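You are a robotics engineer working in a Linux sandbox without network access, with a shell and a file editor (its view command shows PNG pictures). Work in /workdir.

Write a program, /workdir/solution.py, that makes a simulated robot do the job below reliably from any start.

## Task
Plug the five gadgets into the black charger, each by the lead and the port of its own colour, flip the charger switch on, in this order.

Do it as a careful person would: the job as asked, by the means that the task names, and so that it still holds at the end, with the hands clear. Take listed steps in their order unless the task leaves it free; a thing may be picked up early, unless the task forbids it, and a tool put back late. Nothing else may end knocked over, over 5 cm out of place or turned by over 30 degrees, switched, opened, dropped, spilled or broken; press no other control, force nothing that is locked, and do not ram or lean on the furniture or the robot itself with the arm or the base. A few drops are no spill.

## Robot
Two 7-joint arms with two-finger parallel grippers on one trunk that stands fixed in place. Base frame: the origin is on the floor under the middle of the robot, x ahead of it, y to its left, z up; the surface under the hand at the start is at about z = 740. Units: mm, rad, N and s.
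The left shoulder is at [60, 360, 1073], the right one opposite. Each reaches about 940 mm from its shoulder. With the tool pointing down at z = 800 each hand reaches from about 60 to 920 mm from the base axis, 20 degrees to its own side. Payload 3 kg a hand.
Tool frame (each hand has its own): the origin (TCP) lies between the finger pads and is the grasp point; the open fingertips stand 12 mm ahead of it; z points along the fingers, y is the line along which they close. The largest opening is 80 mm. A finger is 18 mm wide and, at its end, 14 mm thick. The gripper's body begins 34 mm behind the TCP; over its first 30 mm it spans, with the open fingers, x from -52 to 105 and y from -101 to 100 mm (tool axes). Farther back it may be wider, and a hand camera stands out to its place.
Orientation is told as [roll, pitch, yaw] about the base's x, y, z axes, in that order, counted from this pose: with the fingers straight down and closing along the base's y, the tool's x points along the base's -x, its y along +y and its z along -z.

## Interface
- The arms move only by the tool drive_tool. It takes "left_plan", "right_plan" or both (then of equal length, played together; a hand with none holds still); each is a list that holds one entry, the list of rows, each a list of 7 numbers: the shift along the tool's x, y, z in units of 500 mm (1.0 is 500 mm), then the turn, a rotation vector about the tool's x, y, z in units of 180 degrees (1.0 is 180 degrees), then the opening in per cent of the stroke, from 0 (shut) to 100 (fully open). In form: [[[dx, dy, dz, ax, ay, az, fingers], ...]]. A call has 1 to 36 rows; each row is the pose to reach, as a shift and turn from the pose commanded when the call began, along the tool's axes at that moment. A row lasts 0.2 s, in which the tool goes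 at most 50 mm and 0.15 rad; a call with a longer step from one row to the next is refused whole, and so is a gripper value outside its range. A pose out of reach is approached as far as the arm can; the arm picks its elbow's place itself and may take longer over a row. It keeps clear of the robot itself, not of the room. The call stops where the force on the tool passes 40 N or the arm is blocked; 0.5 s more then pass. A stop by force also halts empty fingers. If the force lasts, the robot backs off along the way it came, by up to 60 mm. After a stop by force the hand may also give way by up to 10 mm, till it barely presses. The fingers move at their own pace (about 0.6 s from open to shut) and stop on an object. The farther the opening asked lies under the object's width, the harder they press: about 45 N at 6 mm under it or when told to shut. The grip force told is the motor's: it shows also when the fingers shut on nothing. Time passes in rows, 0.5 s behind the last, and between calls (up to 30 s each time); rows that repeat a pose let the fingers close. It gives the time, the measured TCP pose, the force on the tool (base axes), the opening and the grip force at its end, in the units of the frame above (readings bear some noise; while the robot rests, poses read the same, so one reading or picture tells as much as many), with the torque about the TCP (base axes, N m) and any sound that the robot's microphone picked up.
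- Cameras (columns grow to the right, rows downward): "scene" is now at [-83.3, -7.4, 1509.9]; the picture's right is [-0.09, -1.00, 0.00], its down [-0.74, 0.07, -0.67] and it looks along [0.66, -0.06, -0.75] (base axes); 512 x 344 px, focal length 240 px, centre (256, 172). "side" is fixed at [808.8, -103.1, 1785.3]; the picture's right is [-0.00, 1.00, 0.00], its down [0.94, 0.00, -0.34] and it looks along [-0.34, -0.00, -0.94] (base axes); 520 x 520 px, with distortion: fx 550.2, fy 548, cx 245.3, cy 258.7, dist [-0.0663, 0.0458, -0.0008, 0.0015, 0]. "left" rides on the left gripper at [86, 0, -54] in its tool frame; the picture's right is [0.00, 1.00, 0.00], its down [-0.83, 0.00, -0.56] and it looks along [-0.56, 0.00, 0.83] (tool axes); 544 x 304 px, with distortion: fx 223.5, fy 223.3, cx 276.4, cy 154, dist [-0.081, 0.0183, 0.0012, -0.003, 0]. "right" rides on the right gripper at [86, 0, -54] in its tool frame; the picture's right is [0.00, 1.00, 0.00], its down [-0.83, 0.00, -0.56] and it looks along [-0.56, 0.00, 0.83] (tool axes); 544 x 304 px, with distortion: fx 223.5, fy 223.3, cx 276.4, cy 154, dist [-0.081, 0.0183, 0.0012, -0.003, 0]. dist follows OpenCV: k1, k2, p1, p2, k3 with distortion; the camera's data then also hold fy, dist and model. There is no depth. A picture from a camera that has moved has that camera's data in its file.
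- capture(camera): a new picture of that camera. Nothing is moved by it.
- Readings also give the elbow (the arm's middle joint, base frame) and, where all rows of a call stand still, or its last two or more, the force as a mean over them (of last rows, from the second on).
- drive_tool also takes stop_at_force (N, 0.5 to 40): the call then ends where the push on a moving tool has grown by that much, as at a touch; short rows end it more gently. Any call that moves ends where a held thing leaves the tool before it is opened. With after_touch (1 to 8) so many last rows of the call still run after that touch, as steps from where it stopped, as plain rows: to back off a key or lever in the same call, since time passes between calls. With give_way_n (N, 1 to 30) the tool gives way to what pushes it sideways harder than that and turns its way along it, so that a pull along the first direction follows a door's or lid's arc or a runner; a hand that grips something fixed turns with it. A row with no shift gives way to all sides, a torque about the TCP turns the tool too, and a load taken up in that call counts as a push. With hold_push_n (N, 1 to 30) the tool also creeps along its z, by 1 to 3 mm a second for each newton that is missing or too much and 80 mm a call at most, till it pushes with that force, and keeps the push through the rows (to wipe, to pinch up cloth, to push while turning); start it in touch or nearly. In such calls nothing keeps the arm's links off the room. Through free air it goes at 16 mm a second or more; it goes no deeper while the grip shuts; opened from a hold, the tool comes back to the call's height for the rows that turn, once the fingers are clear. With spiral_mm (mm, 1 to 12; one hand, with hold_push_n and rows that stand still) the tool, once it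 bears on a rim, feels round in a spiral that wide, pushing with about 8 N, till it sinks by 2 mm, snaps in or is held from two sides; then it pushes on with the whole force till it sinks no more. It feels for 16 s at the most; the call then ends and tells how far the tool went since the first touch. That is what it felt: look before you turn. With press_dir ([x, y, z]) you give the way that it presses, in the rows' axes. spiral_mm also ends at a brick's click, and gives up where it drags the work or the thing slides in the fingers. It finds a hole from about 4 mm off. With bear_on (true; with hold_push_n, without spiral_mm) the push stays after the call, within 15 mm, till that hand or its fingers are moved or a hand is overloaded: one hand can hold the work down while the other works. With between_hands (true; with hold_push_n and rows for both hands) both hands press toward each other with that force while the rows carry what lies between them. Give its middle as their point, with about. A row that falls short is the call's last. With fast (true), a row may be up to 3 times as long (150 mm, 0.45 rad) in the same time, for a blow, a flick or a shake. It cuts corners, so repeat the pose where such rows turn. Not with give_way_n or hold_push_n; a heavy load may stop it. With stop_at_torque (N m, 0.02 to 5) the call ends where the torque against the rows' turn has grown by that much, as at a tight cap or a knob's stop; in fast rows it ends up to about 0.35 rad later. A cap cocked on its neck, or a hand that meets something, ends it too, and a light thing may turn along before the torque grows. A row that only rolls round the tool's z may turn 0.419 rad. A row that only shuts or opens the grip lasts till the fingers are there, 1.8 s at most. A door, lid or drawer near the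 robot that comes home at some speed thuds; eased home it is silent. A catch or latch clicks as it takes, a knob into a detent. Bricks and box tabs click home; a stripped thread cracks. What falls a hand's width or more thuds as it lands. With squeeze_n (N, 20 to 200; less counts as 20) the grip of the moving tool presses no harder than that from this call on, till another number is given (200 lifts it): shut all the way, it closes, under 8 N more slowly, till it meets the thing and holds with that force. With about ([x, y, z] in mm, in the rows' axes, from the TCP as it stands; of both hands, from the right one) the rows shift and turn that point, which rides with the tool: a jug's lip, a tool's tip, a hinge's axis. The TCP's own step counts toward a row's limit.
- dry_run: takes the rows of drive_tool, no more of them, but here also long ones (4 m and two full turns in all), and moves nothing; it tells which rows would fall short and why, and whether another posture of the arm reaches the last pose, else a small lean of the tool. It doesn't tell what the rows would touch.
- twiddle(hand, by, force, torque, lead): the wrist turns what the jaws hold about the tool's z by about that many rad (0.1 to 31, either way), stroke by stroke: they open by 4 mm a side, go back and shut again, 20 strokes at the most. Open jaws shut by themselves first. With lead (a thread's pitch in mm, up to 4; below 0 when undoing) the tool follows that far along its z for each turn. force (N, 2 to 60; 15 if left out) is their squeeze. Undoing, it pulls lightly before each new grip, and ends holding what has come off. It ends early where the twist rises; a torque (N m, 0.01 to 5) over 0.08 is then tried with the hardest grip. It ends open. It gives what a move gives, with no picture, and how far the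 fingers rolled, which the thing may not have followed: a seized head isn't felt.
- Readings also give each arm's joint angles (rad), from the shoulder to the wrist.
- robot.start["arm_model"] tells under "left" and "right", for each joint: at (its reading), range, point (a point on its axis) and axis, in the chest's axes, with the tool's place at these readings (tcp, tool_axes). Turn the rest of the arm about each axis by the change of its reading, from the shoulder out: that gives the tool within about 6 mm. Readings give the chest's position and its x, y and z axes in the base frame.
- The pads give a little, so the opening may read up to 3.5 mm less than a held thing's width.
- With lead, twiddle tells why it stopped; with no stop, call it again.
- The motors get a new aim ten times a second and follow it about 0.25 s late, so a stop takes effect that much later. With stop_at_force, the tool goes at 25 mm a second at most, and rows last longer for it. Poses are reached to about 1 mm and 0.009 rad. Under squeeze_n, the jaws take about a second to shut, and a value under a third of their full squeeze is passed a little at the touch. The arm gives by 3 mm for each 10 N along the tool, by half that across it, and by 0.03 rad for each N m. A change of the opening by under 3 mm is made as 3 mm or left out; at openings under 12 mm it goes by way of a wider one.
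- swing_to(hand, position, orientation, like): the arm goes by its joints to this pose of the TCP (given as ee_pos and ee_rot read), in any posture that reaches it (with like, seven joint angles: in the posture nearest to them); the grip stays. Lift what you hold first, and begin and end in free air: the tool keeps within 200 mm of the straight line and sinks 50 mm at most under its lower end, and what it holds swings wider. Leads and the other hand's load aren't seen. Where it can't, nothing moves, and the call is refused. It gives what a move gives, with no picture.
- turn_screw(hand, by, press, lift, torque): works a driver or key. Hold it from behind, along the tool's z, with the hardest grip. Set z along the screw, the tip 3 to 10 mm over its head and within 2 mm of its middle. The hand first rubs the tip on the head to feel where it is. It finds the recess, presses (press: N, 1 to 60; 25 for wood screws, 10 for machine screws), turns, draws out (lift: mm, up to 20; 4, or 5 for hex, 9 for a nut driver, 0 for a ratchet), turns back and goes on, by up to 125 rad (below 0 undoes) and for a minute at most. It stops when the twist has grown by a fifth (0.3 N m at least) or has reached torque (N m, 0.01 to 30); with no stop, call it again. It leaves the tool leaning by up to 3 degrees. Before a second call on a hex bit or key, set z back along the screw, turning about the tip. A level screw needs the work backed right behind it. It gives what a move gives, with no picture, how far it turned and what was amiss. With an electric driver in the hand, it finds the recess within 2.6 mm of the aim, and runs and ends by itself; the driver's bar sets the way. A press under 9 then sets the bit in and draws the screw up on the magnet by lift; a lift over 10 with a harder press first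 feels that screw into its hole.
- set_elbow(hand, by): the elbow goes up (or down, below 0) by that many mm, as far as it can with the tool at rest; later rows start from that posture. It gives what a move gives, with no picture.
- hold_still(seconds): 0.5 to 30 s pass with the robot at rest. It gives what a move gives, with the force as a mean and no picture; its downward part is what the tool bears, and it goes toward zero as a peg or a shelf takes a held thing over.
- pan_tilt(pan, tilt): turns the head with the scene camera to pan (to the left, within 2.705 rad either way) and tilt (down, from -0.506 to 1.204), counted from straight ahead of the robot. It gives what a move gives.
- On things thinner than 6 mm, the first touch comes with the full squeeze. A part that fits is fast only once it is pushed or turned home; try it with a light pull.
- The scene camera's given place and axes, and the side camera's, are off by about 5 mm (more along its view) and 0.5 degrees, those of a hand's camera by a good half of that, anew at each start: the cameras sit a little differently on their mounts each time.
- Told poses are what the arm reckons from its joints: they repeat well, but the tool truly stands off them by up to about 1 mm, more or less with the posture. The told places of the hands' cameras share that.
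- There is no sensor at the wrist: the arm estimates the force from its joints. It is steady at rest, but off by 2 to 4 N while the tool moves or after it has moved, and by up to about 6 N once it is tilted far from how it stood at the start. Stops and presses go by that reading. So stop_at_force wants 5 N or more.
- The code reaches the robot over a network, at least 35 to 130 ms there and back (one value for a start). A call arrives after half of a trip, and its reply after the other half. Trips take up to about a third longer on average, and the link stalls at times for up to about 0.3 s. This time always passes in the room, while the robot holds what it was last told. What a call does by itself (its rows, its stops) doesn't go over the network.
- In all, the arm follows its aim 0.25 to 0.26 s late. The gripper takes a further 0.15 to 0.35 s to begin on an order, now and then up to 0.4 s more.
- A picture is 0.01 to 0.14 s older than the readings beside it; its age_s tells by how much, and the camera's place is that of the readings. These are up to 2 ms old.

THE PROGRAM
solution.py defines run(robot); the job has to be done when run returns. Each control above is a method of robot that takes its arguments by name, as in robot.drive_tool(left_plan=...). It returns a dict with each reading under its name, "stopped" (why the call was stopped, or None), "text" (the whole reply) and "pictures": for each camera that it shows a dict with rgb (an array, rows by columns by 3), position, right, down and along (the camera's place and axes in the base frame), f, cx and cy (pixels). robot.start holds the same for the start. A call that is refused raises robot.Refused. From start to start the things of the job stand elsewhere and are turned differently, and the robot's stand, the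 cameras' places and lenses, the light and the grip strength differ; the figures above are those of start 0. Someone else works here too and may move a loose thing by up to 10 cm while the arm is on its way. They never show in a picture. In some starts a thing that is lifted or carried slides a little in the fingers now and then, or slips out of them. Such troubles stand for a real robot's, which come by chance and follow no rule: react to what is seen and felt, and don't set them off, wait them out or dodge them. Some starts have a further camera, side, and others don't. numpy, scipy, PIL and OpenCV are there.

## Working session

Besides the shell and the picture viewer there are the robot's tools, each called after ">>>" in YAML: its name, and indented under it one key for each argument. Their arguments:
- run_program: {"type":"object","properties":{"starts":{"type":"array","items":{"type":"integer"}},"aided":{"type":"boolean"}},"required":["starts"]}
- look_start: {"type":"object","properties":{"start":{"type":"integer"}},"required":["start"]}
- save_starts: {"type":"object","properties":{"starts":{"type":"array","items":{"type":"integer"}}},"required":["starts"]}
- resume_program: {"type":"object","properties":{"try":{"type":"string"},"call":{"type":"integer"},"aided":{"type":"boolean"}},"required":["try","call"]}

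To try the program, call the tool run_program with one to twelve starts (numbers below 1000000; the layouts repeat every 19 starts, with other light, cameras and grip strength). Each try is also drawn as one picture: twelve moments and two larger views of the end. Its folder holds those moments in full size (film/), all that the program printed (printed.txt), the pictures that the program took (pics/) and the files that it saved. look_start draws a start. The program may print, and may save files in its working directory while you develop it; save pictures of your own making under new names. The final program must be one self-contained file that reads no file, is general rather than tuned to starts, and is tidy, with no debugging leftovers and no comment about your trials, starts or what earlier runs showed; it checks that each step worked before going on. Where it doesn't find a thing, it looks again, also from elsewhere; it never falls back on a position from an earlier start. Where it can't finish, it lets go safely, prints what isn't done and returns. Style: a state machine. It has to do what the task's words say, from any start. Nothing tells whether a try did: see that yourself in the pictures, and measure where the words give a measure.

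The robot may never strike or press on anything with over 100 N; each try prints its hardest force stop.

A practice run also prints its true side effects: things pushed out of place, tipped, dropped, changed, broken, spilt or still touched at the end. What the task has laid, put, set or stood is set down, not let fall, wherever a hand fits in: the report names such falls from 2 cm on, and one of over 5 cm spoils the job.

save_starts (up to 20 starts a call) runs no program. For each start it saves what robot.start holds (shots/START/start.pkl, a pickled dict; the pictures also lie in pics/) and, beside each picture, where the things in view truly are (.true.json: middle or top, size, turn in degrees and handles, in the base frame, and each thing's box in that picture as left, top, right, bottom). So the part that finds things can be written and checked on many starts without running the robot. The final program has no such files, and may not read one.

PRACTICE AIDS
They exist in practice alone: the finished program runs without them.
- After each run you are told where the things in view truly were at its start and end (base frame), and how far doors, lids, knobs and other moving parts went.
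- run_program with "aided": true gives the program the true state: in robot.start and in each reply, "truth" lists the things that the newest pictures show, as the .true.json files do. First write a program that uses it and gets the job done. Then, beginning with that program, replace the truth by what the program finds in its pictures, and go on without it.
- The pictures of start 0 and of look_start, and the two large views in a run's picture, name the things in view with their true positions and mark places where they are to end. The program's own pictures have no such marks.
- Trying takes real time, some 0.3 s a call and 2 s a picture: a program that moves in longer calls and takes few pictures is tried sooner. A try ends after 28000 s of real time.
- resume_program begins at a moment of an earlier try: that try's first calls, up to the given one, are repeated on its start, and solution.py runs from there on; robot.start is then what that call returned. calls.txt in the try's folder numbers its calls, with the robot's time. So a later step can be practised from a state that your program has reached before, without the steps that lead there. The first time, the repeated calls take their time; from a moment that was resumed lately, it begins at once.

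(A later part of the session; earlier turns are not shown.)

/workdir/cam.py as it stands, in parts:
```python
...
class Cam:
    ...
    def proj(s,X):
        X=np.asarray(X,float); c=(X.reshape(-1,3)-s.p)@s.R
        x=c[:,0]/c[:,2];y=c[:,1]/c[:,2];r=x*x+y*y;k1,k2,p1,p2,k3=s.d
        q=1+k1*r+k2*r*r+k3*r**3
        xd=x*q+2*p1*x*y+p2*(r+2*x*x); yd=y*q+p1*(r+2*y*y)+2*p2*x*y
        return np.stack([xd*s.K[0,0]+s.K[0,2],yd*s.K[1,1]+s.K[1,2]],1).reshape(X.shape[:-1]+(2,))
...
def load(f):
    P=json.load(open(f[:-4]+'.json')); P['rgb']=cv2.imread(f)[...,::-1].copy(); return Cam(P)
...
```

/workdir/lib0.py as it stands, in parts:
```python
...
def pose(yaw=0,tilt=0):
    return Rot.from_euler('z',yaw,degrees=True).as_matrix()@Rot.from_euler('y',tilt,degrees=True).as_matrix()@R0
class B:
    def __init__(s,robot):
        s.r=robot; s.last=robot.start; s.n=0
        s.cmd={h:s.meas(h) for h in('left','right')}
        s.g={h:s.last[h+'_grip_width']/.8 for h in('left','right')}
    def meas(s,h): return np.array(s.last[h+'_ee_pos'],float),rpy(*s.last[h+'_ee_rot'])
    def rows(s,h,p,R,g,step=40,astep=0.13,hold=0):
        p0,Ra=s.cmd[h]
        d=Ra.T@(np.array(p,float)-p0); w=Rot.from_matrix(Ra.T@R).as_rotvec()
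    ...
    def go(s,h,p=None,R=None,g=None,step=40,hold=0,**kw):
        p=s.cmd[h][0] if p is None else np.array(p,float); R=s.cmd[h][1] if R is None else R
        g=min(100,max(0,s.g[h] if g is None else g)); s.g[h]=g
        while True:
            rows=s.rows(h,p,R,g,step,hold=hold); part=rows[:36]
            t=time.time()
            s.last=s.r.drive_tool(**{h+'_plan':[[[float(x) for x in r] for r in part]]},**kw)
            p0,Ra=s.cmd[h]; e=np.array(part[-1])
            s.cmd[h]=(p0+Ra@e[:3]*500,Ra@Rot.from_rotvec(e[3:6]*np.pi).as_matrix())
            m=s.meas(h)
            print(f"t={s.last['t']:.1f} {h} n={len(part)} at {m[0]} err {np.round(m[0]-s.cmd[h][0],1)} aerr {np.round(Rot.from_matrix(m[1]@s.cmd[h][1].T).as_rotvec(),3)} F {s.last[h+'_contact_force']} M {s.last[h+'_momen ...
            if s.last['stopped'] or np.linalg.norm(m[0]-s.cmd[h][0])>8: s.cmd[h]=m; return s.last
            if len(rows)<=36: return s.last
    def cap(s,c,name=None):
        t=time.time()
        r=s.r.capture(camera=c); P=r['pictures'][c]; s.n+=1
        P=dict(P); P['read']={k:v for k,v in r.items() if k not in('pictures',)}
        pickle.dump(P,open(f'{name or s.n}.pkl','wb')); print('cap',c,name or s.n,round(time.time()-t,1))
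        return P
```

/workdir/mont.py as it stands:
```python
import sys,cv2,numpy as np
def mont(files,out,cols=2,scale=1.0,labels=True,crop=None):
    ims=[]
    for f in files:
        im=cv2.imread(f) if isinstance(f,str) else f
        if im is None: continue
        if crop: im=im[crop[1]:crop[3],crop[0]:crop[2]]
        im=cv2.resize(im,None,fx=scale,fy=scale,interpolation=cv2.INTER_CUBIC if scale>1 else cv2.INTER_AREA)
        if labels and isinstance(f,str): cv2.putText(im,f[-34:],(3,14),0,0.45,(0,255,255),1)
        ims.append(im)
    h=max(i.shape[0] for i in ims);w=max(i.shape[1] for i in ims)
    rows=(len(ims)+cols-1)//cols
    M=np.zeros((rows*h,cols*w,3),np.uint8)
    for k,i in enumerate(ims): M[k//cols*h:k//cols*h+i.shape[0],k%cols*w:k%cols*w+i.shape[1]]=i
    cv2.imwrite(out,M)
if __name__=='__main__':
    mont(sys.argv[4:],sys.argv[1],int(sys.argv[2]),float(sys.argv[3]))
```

>>> save_starts:
  starts: [19,20,21,22,23,24,25,26,27,28,29,30,31,32,33,34,35,36,37,38]

```text
shots/19: start.pkl, pics/000_scene.true.json, pics/000_right.true.json, pics/000_left.true.json, pics/000_side.true.json
shots/20: start.pkl, pics/000_scene.true.json, pics/000_right.true.json, pics/000_left.true.json, pics/000_side.true.json
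shots/21: start.pkl, pics/000_scene.true.json, pics/000_right.true.json, pics/000_left.true.json, pics/000_side.true.json
shots/22: start.pkl, pics/000_scene.true.json, pics/000_right.true.json, pics/000_left.true.json, pics/000_side.true.json
shots/23: start.pkl, pics/000_scene.true.json, pics/000_right.true.json, pics/000_left.true.json, pics/000_side.true.json
shots/24: start.pkl, pics/000_scene.true.json, pics/000_right.true.json, pics/000_left.true.json, pics/000_side.true.json
shots/25: start.pkl, pics/000_scene.true.json, pics/000_right.true.json, pics/000_left.true.json, pics/000_side.true.json
shots/26: start.pkl, pics/000_scene.true.json, pics/000_right.true.json, pics/000_left.true.json, pics/000_side.true.json
shots/27: start.pkl, pics/000_scene.true.json, pics/000_right.true.json, pics/000_left.true.json, pics/000_side.true.json
shots/28: start.pkl, pics/000_scene.true.json, pics/000_right.true.json, pics/000_left.true.json, pics/000_side.true.json
shots/29: start.pkl, pics/000_scene.true.json, pics/000_right.true.json, pics/000_left.true.json, pics/000_side.true.json
shots/30: start.pkl, pics/000_scene.true.json, pics/000_right.true.json, pics/000_left.true.json, pics/000_side.true.json
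shots/31: start.pkl, pics/000_scene.true.json, pics/000_right.true.json, pics/000_left.true.json, pics/000_side.true.json
shots/32: start.pkl, pics/000_scene.true.json, pics/000_right.true.json, pics/000_left.true.json, pics/000_side.true.json
shots/33: start.pkl, pics/000_scene.true.json, pics/000_right.true.json, pics/000_left.true.json, pics/000_side.true.json
shots/34: start.pkl, pics/000_scene.true.json, pics/000_right.true.json, pics/000_left.true.json, pics/000_side.true.json
shots/35: start.pkl, pics/000_scene.true.json, pics/000_right.true.json, pics/000_left.true.json, pics/000_side.true.json
shots/36: start.pkl, pics/000_scene.true.json, pics/000_right.true.json, pics/000_left.true.json, pics/000_side.true.json
shots/37: start.pkl, pics/000_scene.true.json, pics/000_right.true.json, pics/000_left.true.json, pics/000_side.true.json
shots/38: start.pkl, pics/000_scene.true.json, pics/000_right.true.json, pics/000_left.true.json, pics/000_side.true.json
```

```bash
cd /workdir; python3 -c "
from mont import *
import glob,os,pickle
ims=[]
for s in range(19,39):
    im=cv2.imread(f'shots/{s}/pics/000_{\"left\" if s%2 else \"right\"}.png')[::-1,::-1].copy(); cv2.putText(im,str(s)+(' side' if os.path.exists(f'shots/{s}/pics/000_side.png') else ''),(3,14),0,0.5,(0,255,255),1); ims.append(im)
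mont(ims,'v/a.png',4,0.9)
for s in [0,19,38,1,20]:
    S=pickle.load(open(f'shots/{s}/start.pkl','rb')); print(s,S['left_ee_pos'],[t['centre'] for t in __import__('json').load(open(f'shots/{s}/pics/000_scene.true.json'))['things'] if 'plug' in t['name'] or 'sw' in t['name']][:4], S['pictures']['left']['f'],S['pictures']['left']['dist'])
"
```

```text
0 [498.5, 150.5, 1107.9] [[389.0, 91.0, 746.0], [427.0, 74.0, 746.0], [475.0, 4.0, 746.0], [510.0, -11.0, 746.0]] 223.5 [-0.081   0.0183  0.0012 -0.003   0.    ]
19 [553.0, 137.3, 1056.3] [[389.0, 91.0, 746.0], [427.0, 74.0, 746.0], [475.0, 4.0, 746.0], [510.0, -11.0, 746.0]] 223.5 [-0.081   0.0183  0.0012 -0.003   0.    ]
38 [573.8, 227.2, 1096.0] [[389.0, 91.0, 746.0], [427.0, 74.0, 746.0], [475.0, 4.0, 746.0], [510.0, -11.0, 746.0]] 223.5 [-0.081   0.0183  0.0012 -0.003   0.    ]
1 [560.1, 269.2, 1092.6] [[353.0, 119.0, 746.0], [393.0, 107.0, 746.0], [465.0, 176.0, 746.0], [501.0, 156.0, 746.0]] 223.5 [-0.081   0.0183  0.0012 -0.003   0.    ]
20 [566.8, 371.5, 1053.1] [[353.0, 119.0, 746.0], [393.0, 107.0, 746.0], [465.0, 177.0, 746.0], [501.0, 156.0, 746.0]] 223.5 [-0.081   0.0183  0.0012 -0.003   0.    ]
```

View /workdir/v/a.png

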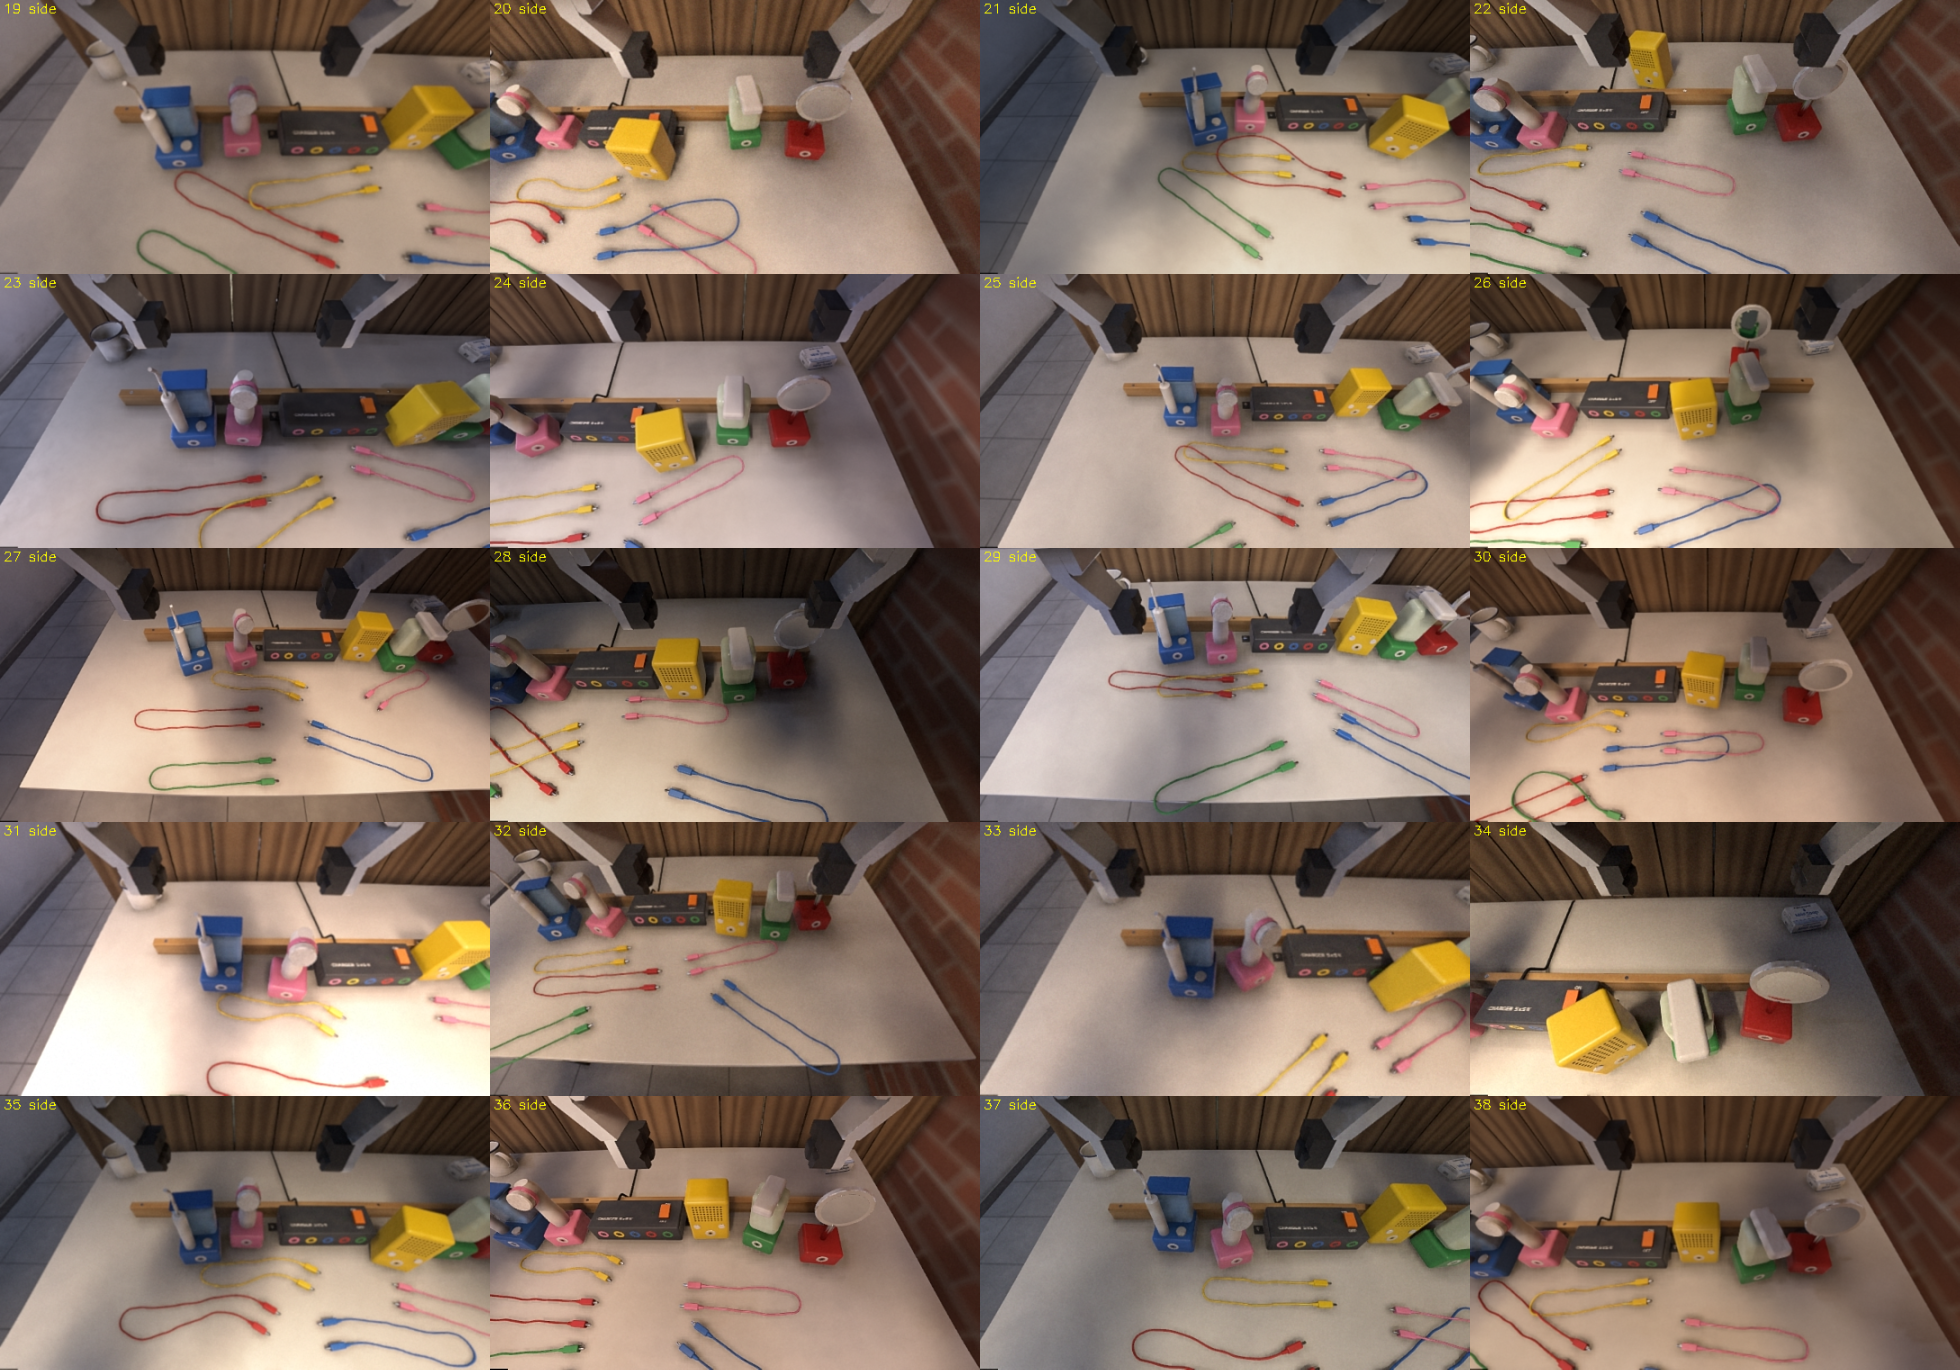

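```bash
cd /workdir; cat > col.py <<'E'
from cam import *
import glob
H=np.zeros((600,720),np.float32); pts=[]
for s in range(39):
  for h in('left','right'):
    c=load(f'shots/{s}/pics/000_{h}.png'); im=cv2.GaussianBlur(c.rgb.astype(np.float32),(0,0),0.8)
    mx=im.max(2);sat=1-im.min(2)/(mx+1)
    g=im[:200][(sat[:200]<0.3)&(mx[:200]>60)&(mx[:200]<245)]; w=np.median(g/g.mean(1,keepdims=True),0)
    im=im/w
    hsv=cv2.cvtColor(im/255,cv2.COLOR_RGB2HSV)
    m=(im.max(2)>35); m[230:]=0
    np.add.at(H,(np.minimum(599,(hsv[...,1][m]*600).astype(int)),(((hsv[...,0][m]+90)%360)*2).astype(int)%720),1)
    for t in json.load(open(f'shots/{s}/pics/000_{h}.true.json'))['things']:
        if 'plug' in t['name']:
            u,v=c.proj(np.array(t['centre'])+[0,0,3]).round().astype(int)
            if 3<u<540 and 3<v<300:
                p=hsv[v-2:v+3,u-2:u+3].reshape(-1,3); pts.append((t['name'][:-5],p[np.argsort(p[:,1])[-5]]))
    if h=='left' and s%5==0: print(s,w)
V=cv2.cvtColor((np.log1p(cv2.GaussianBlur(H,(0,0),1)*5)*30).clip(0,255).astype(np.uint8),cv2.COLOR_GRAY2BGR)
col=dict(red=(0,0,255),pink=(255,0,255),yellow=(0,255,255),green=(0,255,0),blue=(255,100,0))
V=cv2.resize(V,None,fx=2,fy=1)
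for n,p in pts: cv2.circle(V,(int((p[0]+90)%360*4),int(p[1]*600)),1,col[n],-1)
for a in range(-90,270,15): cv2.putText(V,str(a),((a+90)*4,595),0,0.4,(255,255,255),1); V[::5,(a+90)*4]=150
for a in range(1,10): V[a*60,::5]=150
cv2.imwrite('v/a.png',V)
for n in col:
    P=np.array([p for k,p in pts if k==n]); P[:,0]=(P[:,0]+90)%360-90; print(n,len(P),np.percentile(P,[2,10,50,90,98],axis=0).T.round(2).tolist())
E
python3 col.py
```

```text
0 [1.1299231  0.97097033 0.8936746 ]
5 [1.0940114  0.9876356  0.91369164]
10 [1.1066337 0.9667436 0.9245017]
15 [1.0732148  0.9966941  0.92790055]
20 [1.0643189 0.9811411 0.95287  ]
25 [1.0979422  0.9869998  0.91462505]
30 [1.1270642  0.98336357 0.88867927]
35 [1.0930636  0.99398386 0.9134286 ]
red 112 [[-5.86, -3.78, 1.07, 3.75, 8.91], [0.47, 0.58, 0.64, 0.72, 0.75], [0.43, 0.54, 0.67, 0.78, 0.84]]
pink 146 [[-32.5, -27.65, -21.07, -14.45, -8.18], [0.23, 0.29, 0.37, 0.41, 0.43], [0.63, 0.68, 0.81, 0.88, 0.9]]
yellow 153 [[46.29, 48.06, 50.08, 55.31, 74.32], [0.38, 0.6, 0.7, 0.8, 0.82], [0.58, 0.69, 0.8, 0.89, 1.01]]
green 50 [[120.8, 123.36, 132.79, 138.42, 141.97], [0.33, 0.39, 0.46, 0.5, 0.52], [0.42, 0.48, 0.57, 0.7, 0.73]]
blue 91 [[215.94, 216.33, 218.07, 219.14, 220.01], [0.41, 0.54, 0.63, 0.68, 0.69], [0.51, 0.59, 0.68, 0.79, 0.93]]
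```

View /workdir/v/a.png

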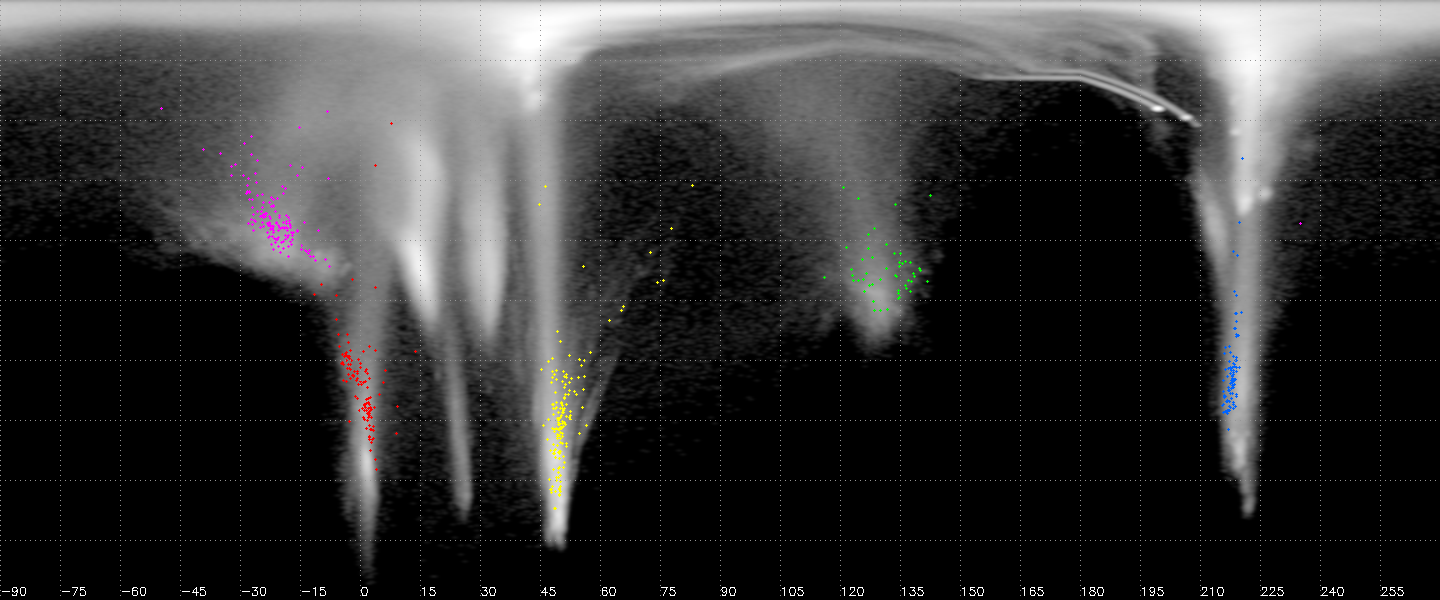

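```bash
cd /workdir; sed -i 's/^            print(f"t=/            if s.verbose: print(f"t=/; s/^class B:/class B:\n    verbose=True/; s/; print(.cap.,c,name.*$//' lib0.py; cat lib0.py > solution.py; cat >> solution.py <<'E'
def run(robot):
    b=B(robot); b.verbose=False
    for h,s in(('left',1),('right',-1)): b.go(h,[420,s*380,1050],pose(0,0))
    for h,s in(('left',1),('right',-1)):
        for g in (25,60,100):
            b.go(h,[480,s*250,1020],pose(0,35),g=g,hold=4); b.cap(h)
        for p,R in (([520,s*330,1000],pose(0,5)),([700,s*250,1020],pose(0,15)),([560,s*40,1000],pose(0,0)),([560,s*200,1000],pose(-s*45,-10)),([540,s*40,1000],pose(s*40,-25))):
            b.go(h,p,R); b.cap(h)
        b.go(h,[420,s*380,1050],pose(0,0))
E
```

```text
(no output)
```

>>> run_program:
  starts: [3,7,28,31]

```text
start 3: the program ran to its end; ended at 51 s after 36 calls; force stops 0; side effects: none; picture: runs/008_start3/film.png
truly, at the start (base frame, mm): green lead middle [420.0, 155.0, 742.0]; green plug middle [375.0, 24.0, 746.0], turned -100.0 degrees; green plug middle [417.0, 17.0, 746.0], turned -127.0 degrees; red lead middle [512.0, 284.0, 742.0]; red plug middle [450.0, 133.0, 746.0], turned -150.0 degrees; red plug middle [491.0, 122.0, 746.0], turned -91.0 degrees; yellow lead middle [585.0, 206.0, 742.0]; yellow plug middle [579.0, 76.0, 746.0], turned -120.0 degrees; yellow plug middle [621.0, 75.0, 746.0], turned 164.0 degrees; blue lead middle [405.0, -236.0, 742.0]; blue plug middle [438.0, -91.0, 746.0], turned 29.0 degrees; blue plug middle [477.0, -107.0, 746.0], turned 55.0 degrees; pink lead middle [557.0, -171.0, 742.0]; pink plug middle [562.0, -48.0, 746.0], turned 53.0 degrees; pink plug middle [603.0, -57.0, 746.0],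 turned 47.0 degrees; charger switch middle [707.0, -70.0, 797.0], turned to -9.0 degrees (shut -9.0, open 9.0)
truly, at the end (base frame, mm): green lead middle [420.0, 155.0, 742.0]; green plug middle [375.0, 24.0, 746.0], turned -100.0 degrees; green plug middle [417.0, 17.0, 746.0], turned -127.0 degrees; red lead middle [512.0, 284.0, 742.0]; red plug middle [450.0, 133.0, 746.0], turned -150.0 degrees; red plug middle [491.0, 122.0, 746.0], turned -91.0 degrees; yellow lead middle [585.0, 206.0, 742.0]; yellow plug middle [579.0, 76.0, 746.0], turned -120.0 degrees; yellow plug middle [621.0, 75.0, 746.0], turned 164.0 degrees; blue lead middle [405.0, -236.0, 742.0]; blue plug middle [438.0, -91.0, 746.0], turned 29.0 degrees; blue plug middle [477.0, -107.0, 746.0], turned 55.0 degrees; pink lead middle [557.0, -171.0, 742.0]; pink plug middle [562.0, -48.0, 746.0], turned 53.0 degrees; pink plug middle [603.0, -57.0, 746.0], turned 47.0 degrees; charger switch middle [707.0, -70.0, 797.0], turned to -9.0 degrees (shut -9.0, open 9.0)
truly, parts that move: charger switch turns from -9 (shut) to 9 (open) degrees: -9 at the start, -9 to -9 on the way, -9 at the end

start 7: the program ran to its end; ended at 44 s after 36 calls; force stops 0; side effects: none; picture: runs/008_start7/film.png
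truly, at the start (base frame, mm): green lead middle [472.0, 127.0, 742.0]; green plug middle [455.0, -10.0, 746.0], turned -88.0 degrees; green plug middle [497.0, -9.0, 746.0], turned -115.0 degrees; red lead middle [545.0, 119.0, 743.0]; red plug middle [548.0, -45.0, 746.0], turned -138.0 degrees; red plug middle [589.0, -38.0, 746.0], turned -88.0 degrees; yellow lead middle [603.0, 78.0, 743.0]; yellow plug middle [670.0, -37.0, 746.0], turned -144.0 degrees; yellow plug middle [702.0, -11.0, 746.0], turned -145.0 degrees; blue lead middle [556.0, -283.0, 744.0]; blue plug middle [488.0, -151.0, 746.0], turned 22.0 degrees; blue plug middle [528.0, -138.0, 746.0], turned 38.0 degrees; pink lead middle [597.0, -301.0, 743.0]; pink plug middle [596.0, -173.0, 746.0], turned 178.0 degrees; pink plug middle [638.0, -191.0, 746.0], turned -176.0 degrees; charger switch middle [807.0, -120.0, 797.0], turned to -9.0 degrees (shut -9.0, open 9.0)
truly, at the end (base frame, mm): green lead middle [472.0, 127.0, 742.0]; green plug middle [455.0, -10.0, 746.0], turned -88.0 degrees; green plug middle [497.0, -9.0, 746.0], turned -115.0 degrees; red lead middle [545.0, 119.0, 743.0]; red plug middle [548.0, -45.0, 746.0], turned -138.0 degrees; red plug middle [589.0, -38.0, 746.0], turned -88.0 degrees; yellow lead middle [603.0, 78.0, 743.0]; yellow plug middle [670.0, -37.0, 746.0], turned -144.0 degrees; yellow plug middle [702.0, -11.0, 746.0], turned -145.0 degrees; blue lead middle [556.0, -283.0, 744.0]; blue plug middle [488.0, -151.0, 746.0], turned 22.0 degrees; blue plug middle [528.0, -138.0, 746.0], turned 38.0 degrees; pink lead middle [597.0, -301.0, 743.0]; pink plug middle [596.0, -173.0, 746.0], turned 178.0 degrees; pink plug middle [638.0, -191.0, 746.0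], turned -176.0 degrees; charger switch middle [807.0, -120.0, 797.0], turned to -9.0 degrees (shut -9.0, open 9.0)
truly, parts that move: charger switch turns from -9 (shut) to 9 (open) degrees: -9 at the start, -9 to -9 on the way, -9 at the end

start 28: the program ran to its end; ended at 45 s after 36 calls; force stops 0; side effects: none; picture: runs/008_start28/film.png
truly, at the start (base frame, mm): green lead middle [531.0, 206.0, 742.0]; green plug middle [449.0, 94.0, 746.0], turned -122.0 degrees; green plug middle [486.0, 75.0, 746.0], turned -118.0 degrees; red lead middle [588.0, 99.0, 743.0]; red plug middle [492.0, -34.0, 746.0], turned 101.0 degrees; red plug middle [531.0, -53.0, 746.0], turned 60.0 degrees; yellow lead middle [546.0, 83.0, 744.0]; yellow plug middle [576.0, -47.0, 747.0], turned -67.0 degrees; yellow plug middle [615.0, -31.0, 746.0], turned 161.0 degrees; blue lead middle [477.0, -426.0, 742.0]; blue plug middle [494.0, -279.0, 746.0], turned 35.0 degrees; blue plug middle [535.0, -290.0, 746.0], turned 62.0 degrees; pink lead middle [660.0, -279.0, 742.0]; pink plug middle [643.0, -160.0, 746.0], turned 81.0 degrees; pink plug middle [685.0, -156.0, 746.0], turned -134.0 degrees; charger switch middle [757.0, -170.0, 797.0], turned to -9.0 degrees (shut -9.0, open 9.0)
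truly, at the end (base frame, mm): green lead middle [531.0, 206.0, 742.0]; green plug middle [449.0, 94.0, 746.0], turned -122.0 degrees; green plug middle [486.0, 75.0, 746.0], turned -118.0 degrees; red lead middle [588.0, 99.0, 743.0]; red plug middle [492.0, -34.0, 746.0], turned 101.0 degrees; red plug middle [531.0, -53.0, 746.0], turned 60.0 degrees; yellow lead middle [546.0, 83.0, 744.0]; yellow plug middle [576.0, -47.0, 747.0], turned -67.0 degrees; yellow plug middle [615.0, -31.0, 746.0], turned 161.0 degrees; blue lead middle [477.0, -426.0, 742.0]; blue plug middle [494.0, -279.0, 746.0], turned 35.0 degrees; blue plug middle [535.0, -290.0, 746.0], turned 62.0 degrees; pink lead middle [660.0, -279.0, 742.0]; pink plug middle [643.0, -160.0, 746.0], turned 81.0 degrees; pink plug middle [685.0, -156.0, 746.0], turned -134.0 degrees; charger switch middle [757.0, -170.0, 797.0], turned to -9.0 degrees (shut -9.0, open 9.0)
truly, parts that move: charger switch turns from -9 (shut) to 9 (open) degrees: -9 at the start, -9 to -9 on the way, -9 at the end

start 31: the program ran to its end; ended at 46 s after 36 calls; force stops 0; side effects: none; picture: runs/008_start31/film.png
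truly, at the start (base frame, mm): green lead middle [431.0, 402.0, 742.0]; green plug middle [391.0, 270.0, 746.0], turned -98.0 degrees; green plug middle [433.0, 263.0, 746.0], turned -125.0 degrees; red lead middle [475.0, 299.0, 742.0]; red plug middle [439.0, 138.0, 746.0], turned 178.0 degrees; red plug middle [480.0, 142.0, 746.0], turned -100.0 degrees; yellow lead middle [617.0, 318.0, 742.0]; yellow plug middle [572.0, 207.0, 746.0], turned -104.0 degrees; yellow plug middle [606.0, 182.0, 746.0], turned 129.0 degrees; blue lead middle [363.0, -137.0, 742.0]; blue plug middle [369.0, 11.0, 746.0], turned 39.0 degrees; blue plug middle [411.0, 3.0, 746.0], turned 66.0 degrees; pink lead middle [586.0, -175.0, 742.0]; pink plug middle [586.0, -52.0, 746.0], turned 55.0 degrees; pink plug middle [627.0, -59.0, 746.0], turned 49.0 degrees; charger switch middle [707.0, 30.0, 797.0], turned to -9.0 degrees (shut -9.0, open 9.0)
truly, at the end (base frame, mm): green lead middle [431.0, 402.0, 742.0]; green plug middle [391.0, 270.0, 746.0], turned -98.0 degrees; green plug middle [433.0, 263.0, 746.0], turned -125.0 degrees; red lead middle [475.0, 299.0, 742.0]; red plug middle [439.0, 138.0, 746.0], turned 178.0 degrees; red plug middle [480.0, 142.0, 746.0], turned -100.0 degrees; yellow lead middle [617.0, 318.0, 742.0]; yellow plug middle [572.0, 207.0, 746.0], turned -104.0 degrees; yellow plug middle [606.0, 182.0, 746.0], turned 129.0 degrees; blue lead middle [363.0, -137.0, 742.0]; blue plug middle [369.0, 11.0, 746.0], turned 39.0 degrees; blue plug middle [411.0, 3.0, 746.0], turned 66.0 degrees; pink lead middle [586.0, -175.0, 742.0]; pink plug middle [586.0, -52.0, 746.0], turned 55.0 degrees; pink plug middle [627.0, -59.0, 746.0], turned 49.0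 degrees; charger switch middle [707.0, 30.0, 797.0], turned to -9.0 degrees (shut -9.0, open 9.0)
truly, parts that move: charger switch turns from -9 (shut) to 9 (open) degrees: -9 at the start, -9 to -9 on the way, -9 at the end
```

```bash
cd /workdir; ls runs; python3 -c "
from mont import *
import glob
ims=[]
for r in sorted(glob.glob('runs/0*'))[-4:]:
    fs=sorted(glob.glob(r+'/pics/*.png'))[4:]
    ims.append(cv2.imread(fs[0])[205:300,200:345]); ims.append(cv2.imread(fs[2])[205:300,110:255])
mont(ims,'v/a.png',2,5)
"
```

```text
002_start0
003_start0
004_start0
005_start1
006_start0
008_start28
008_start3
008_start31
008_start7
```

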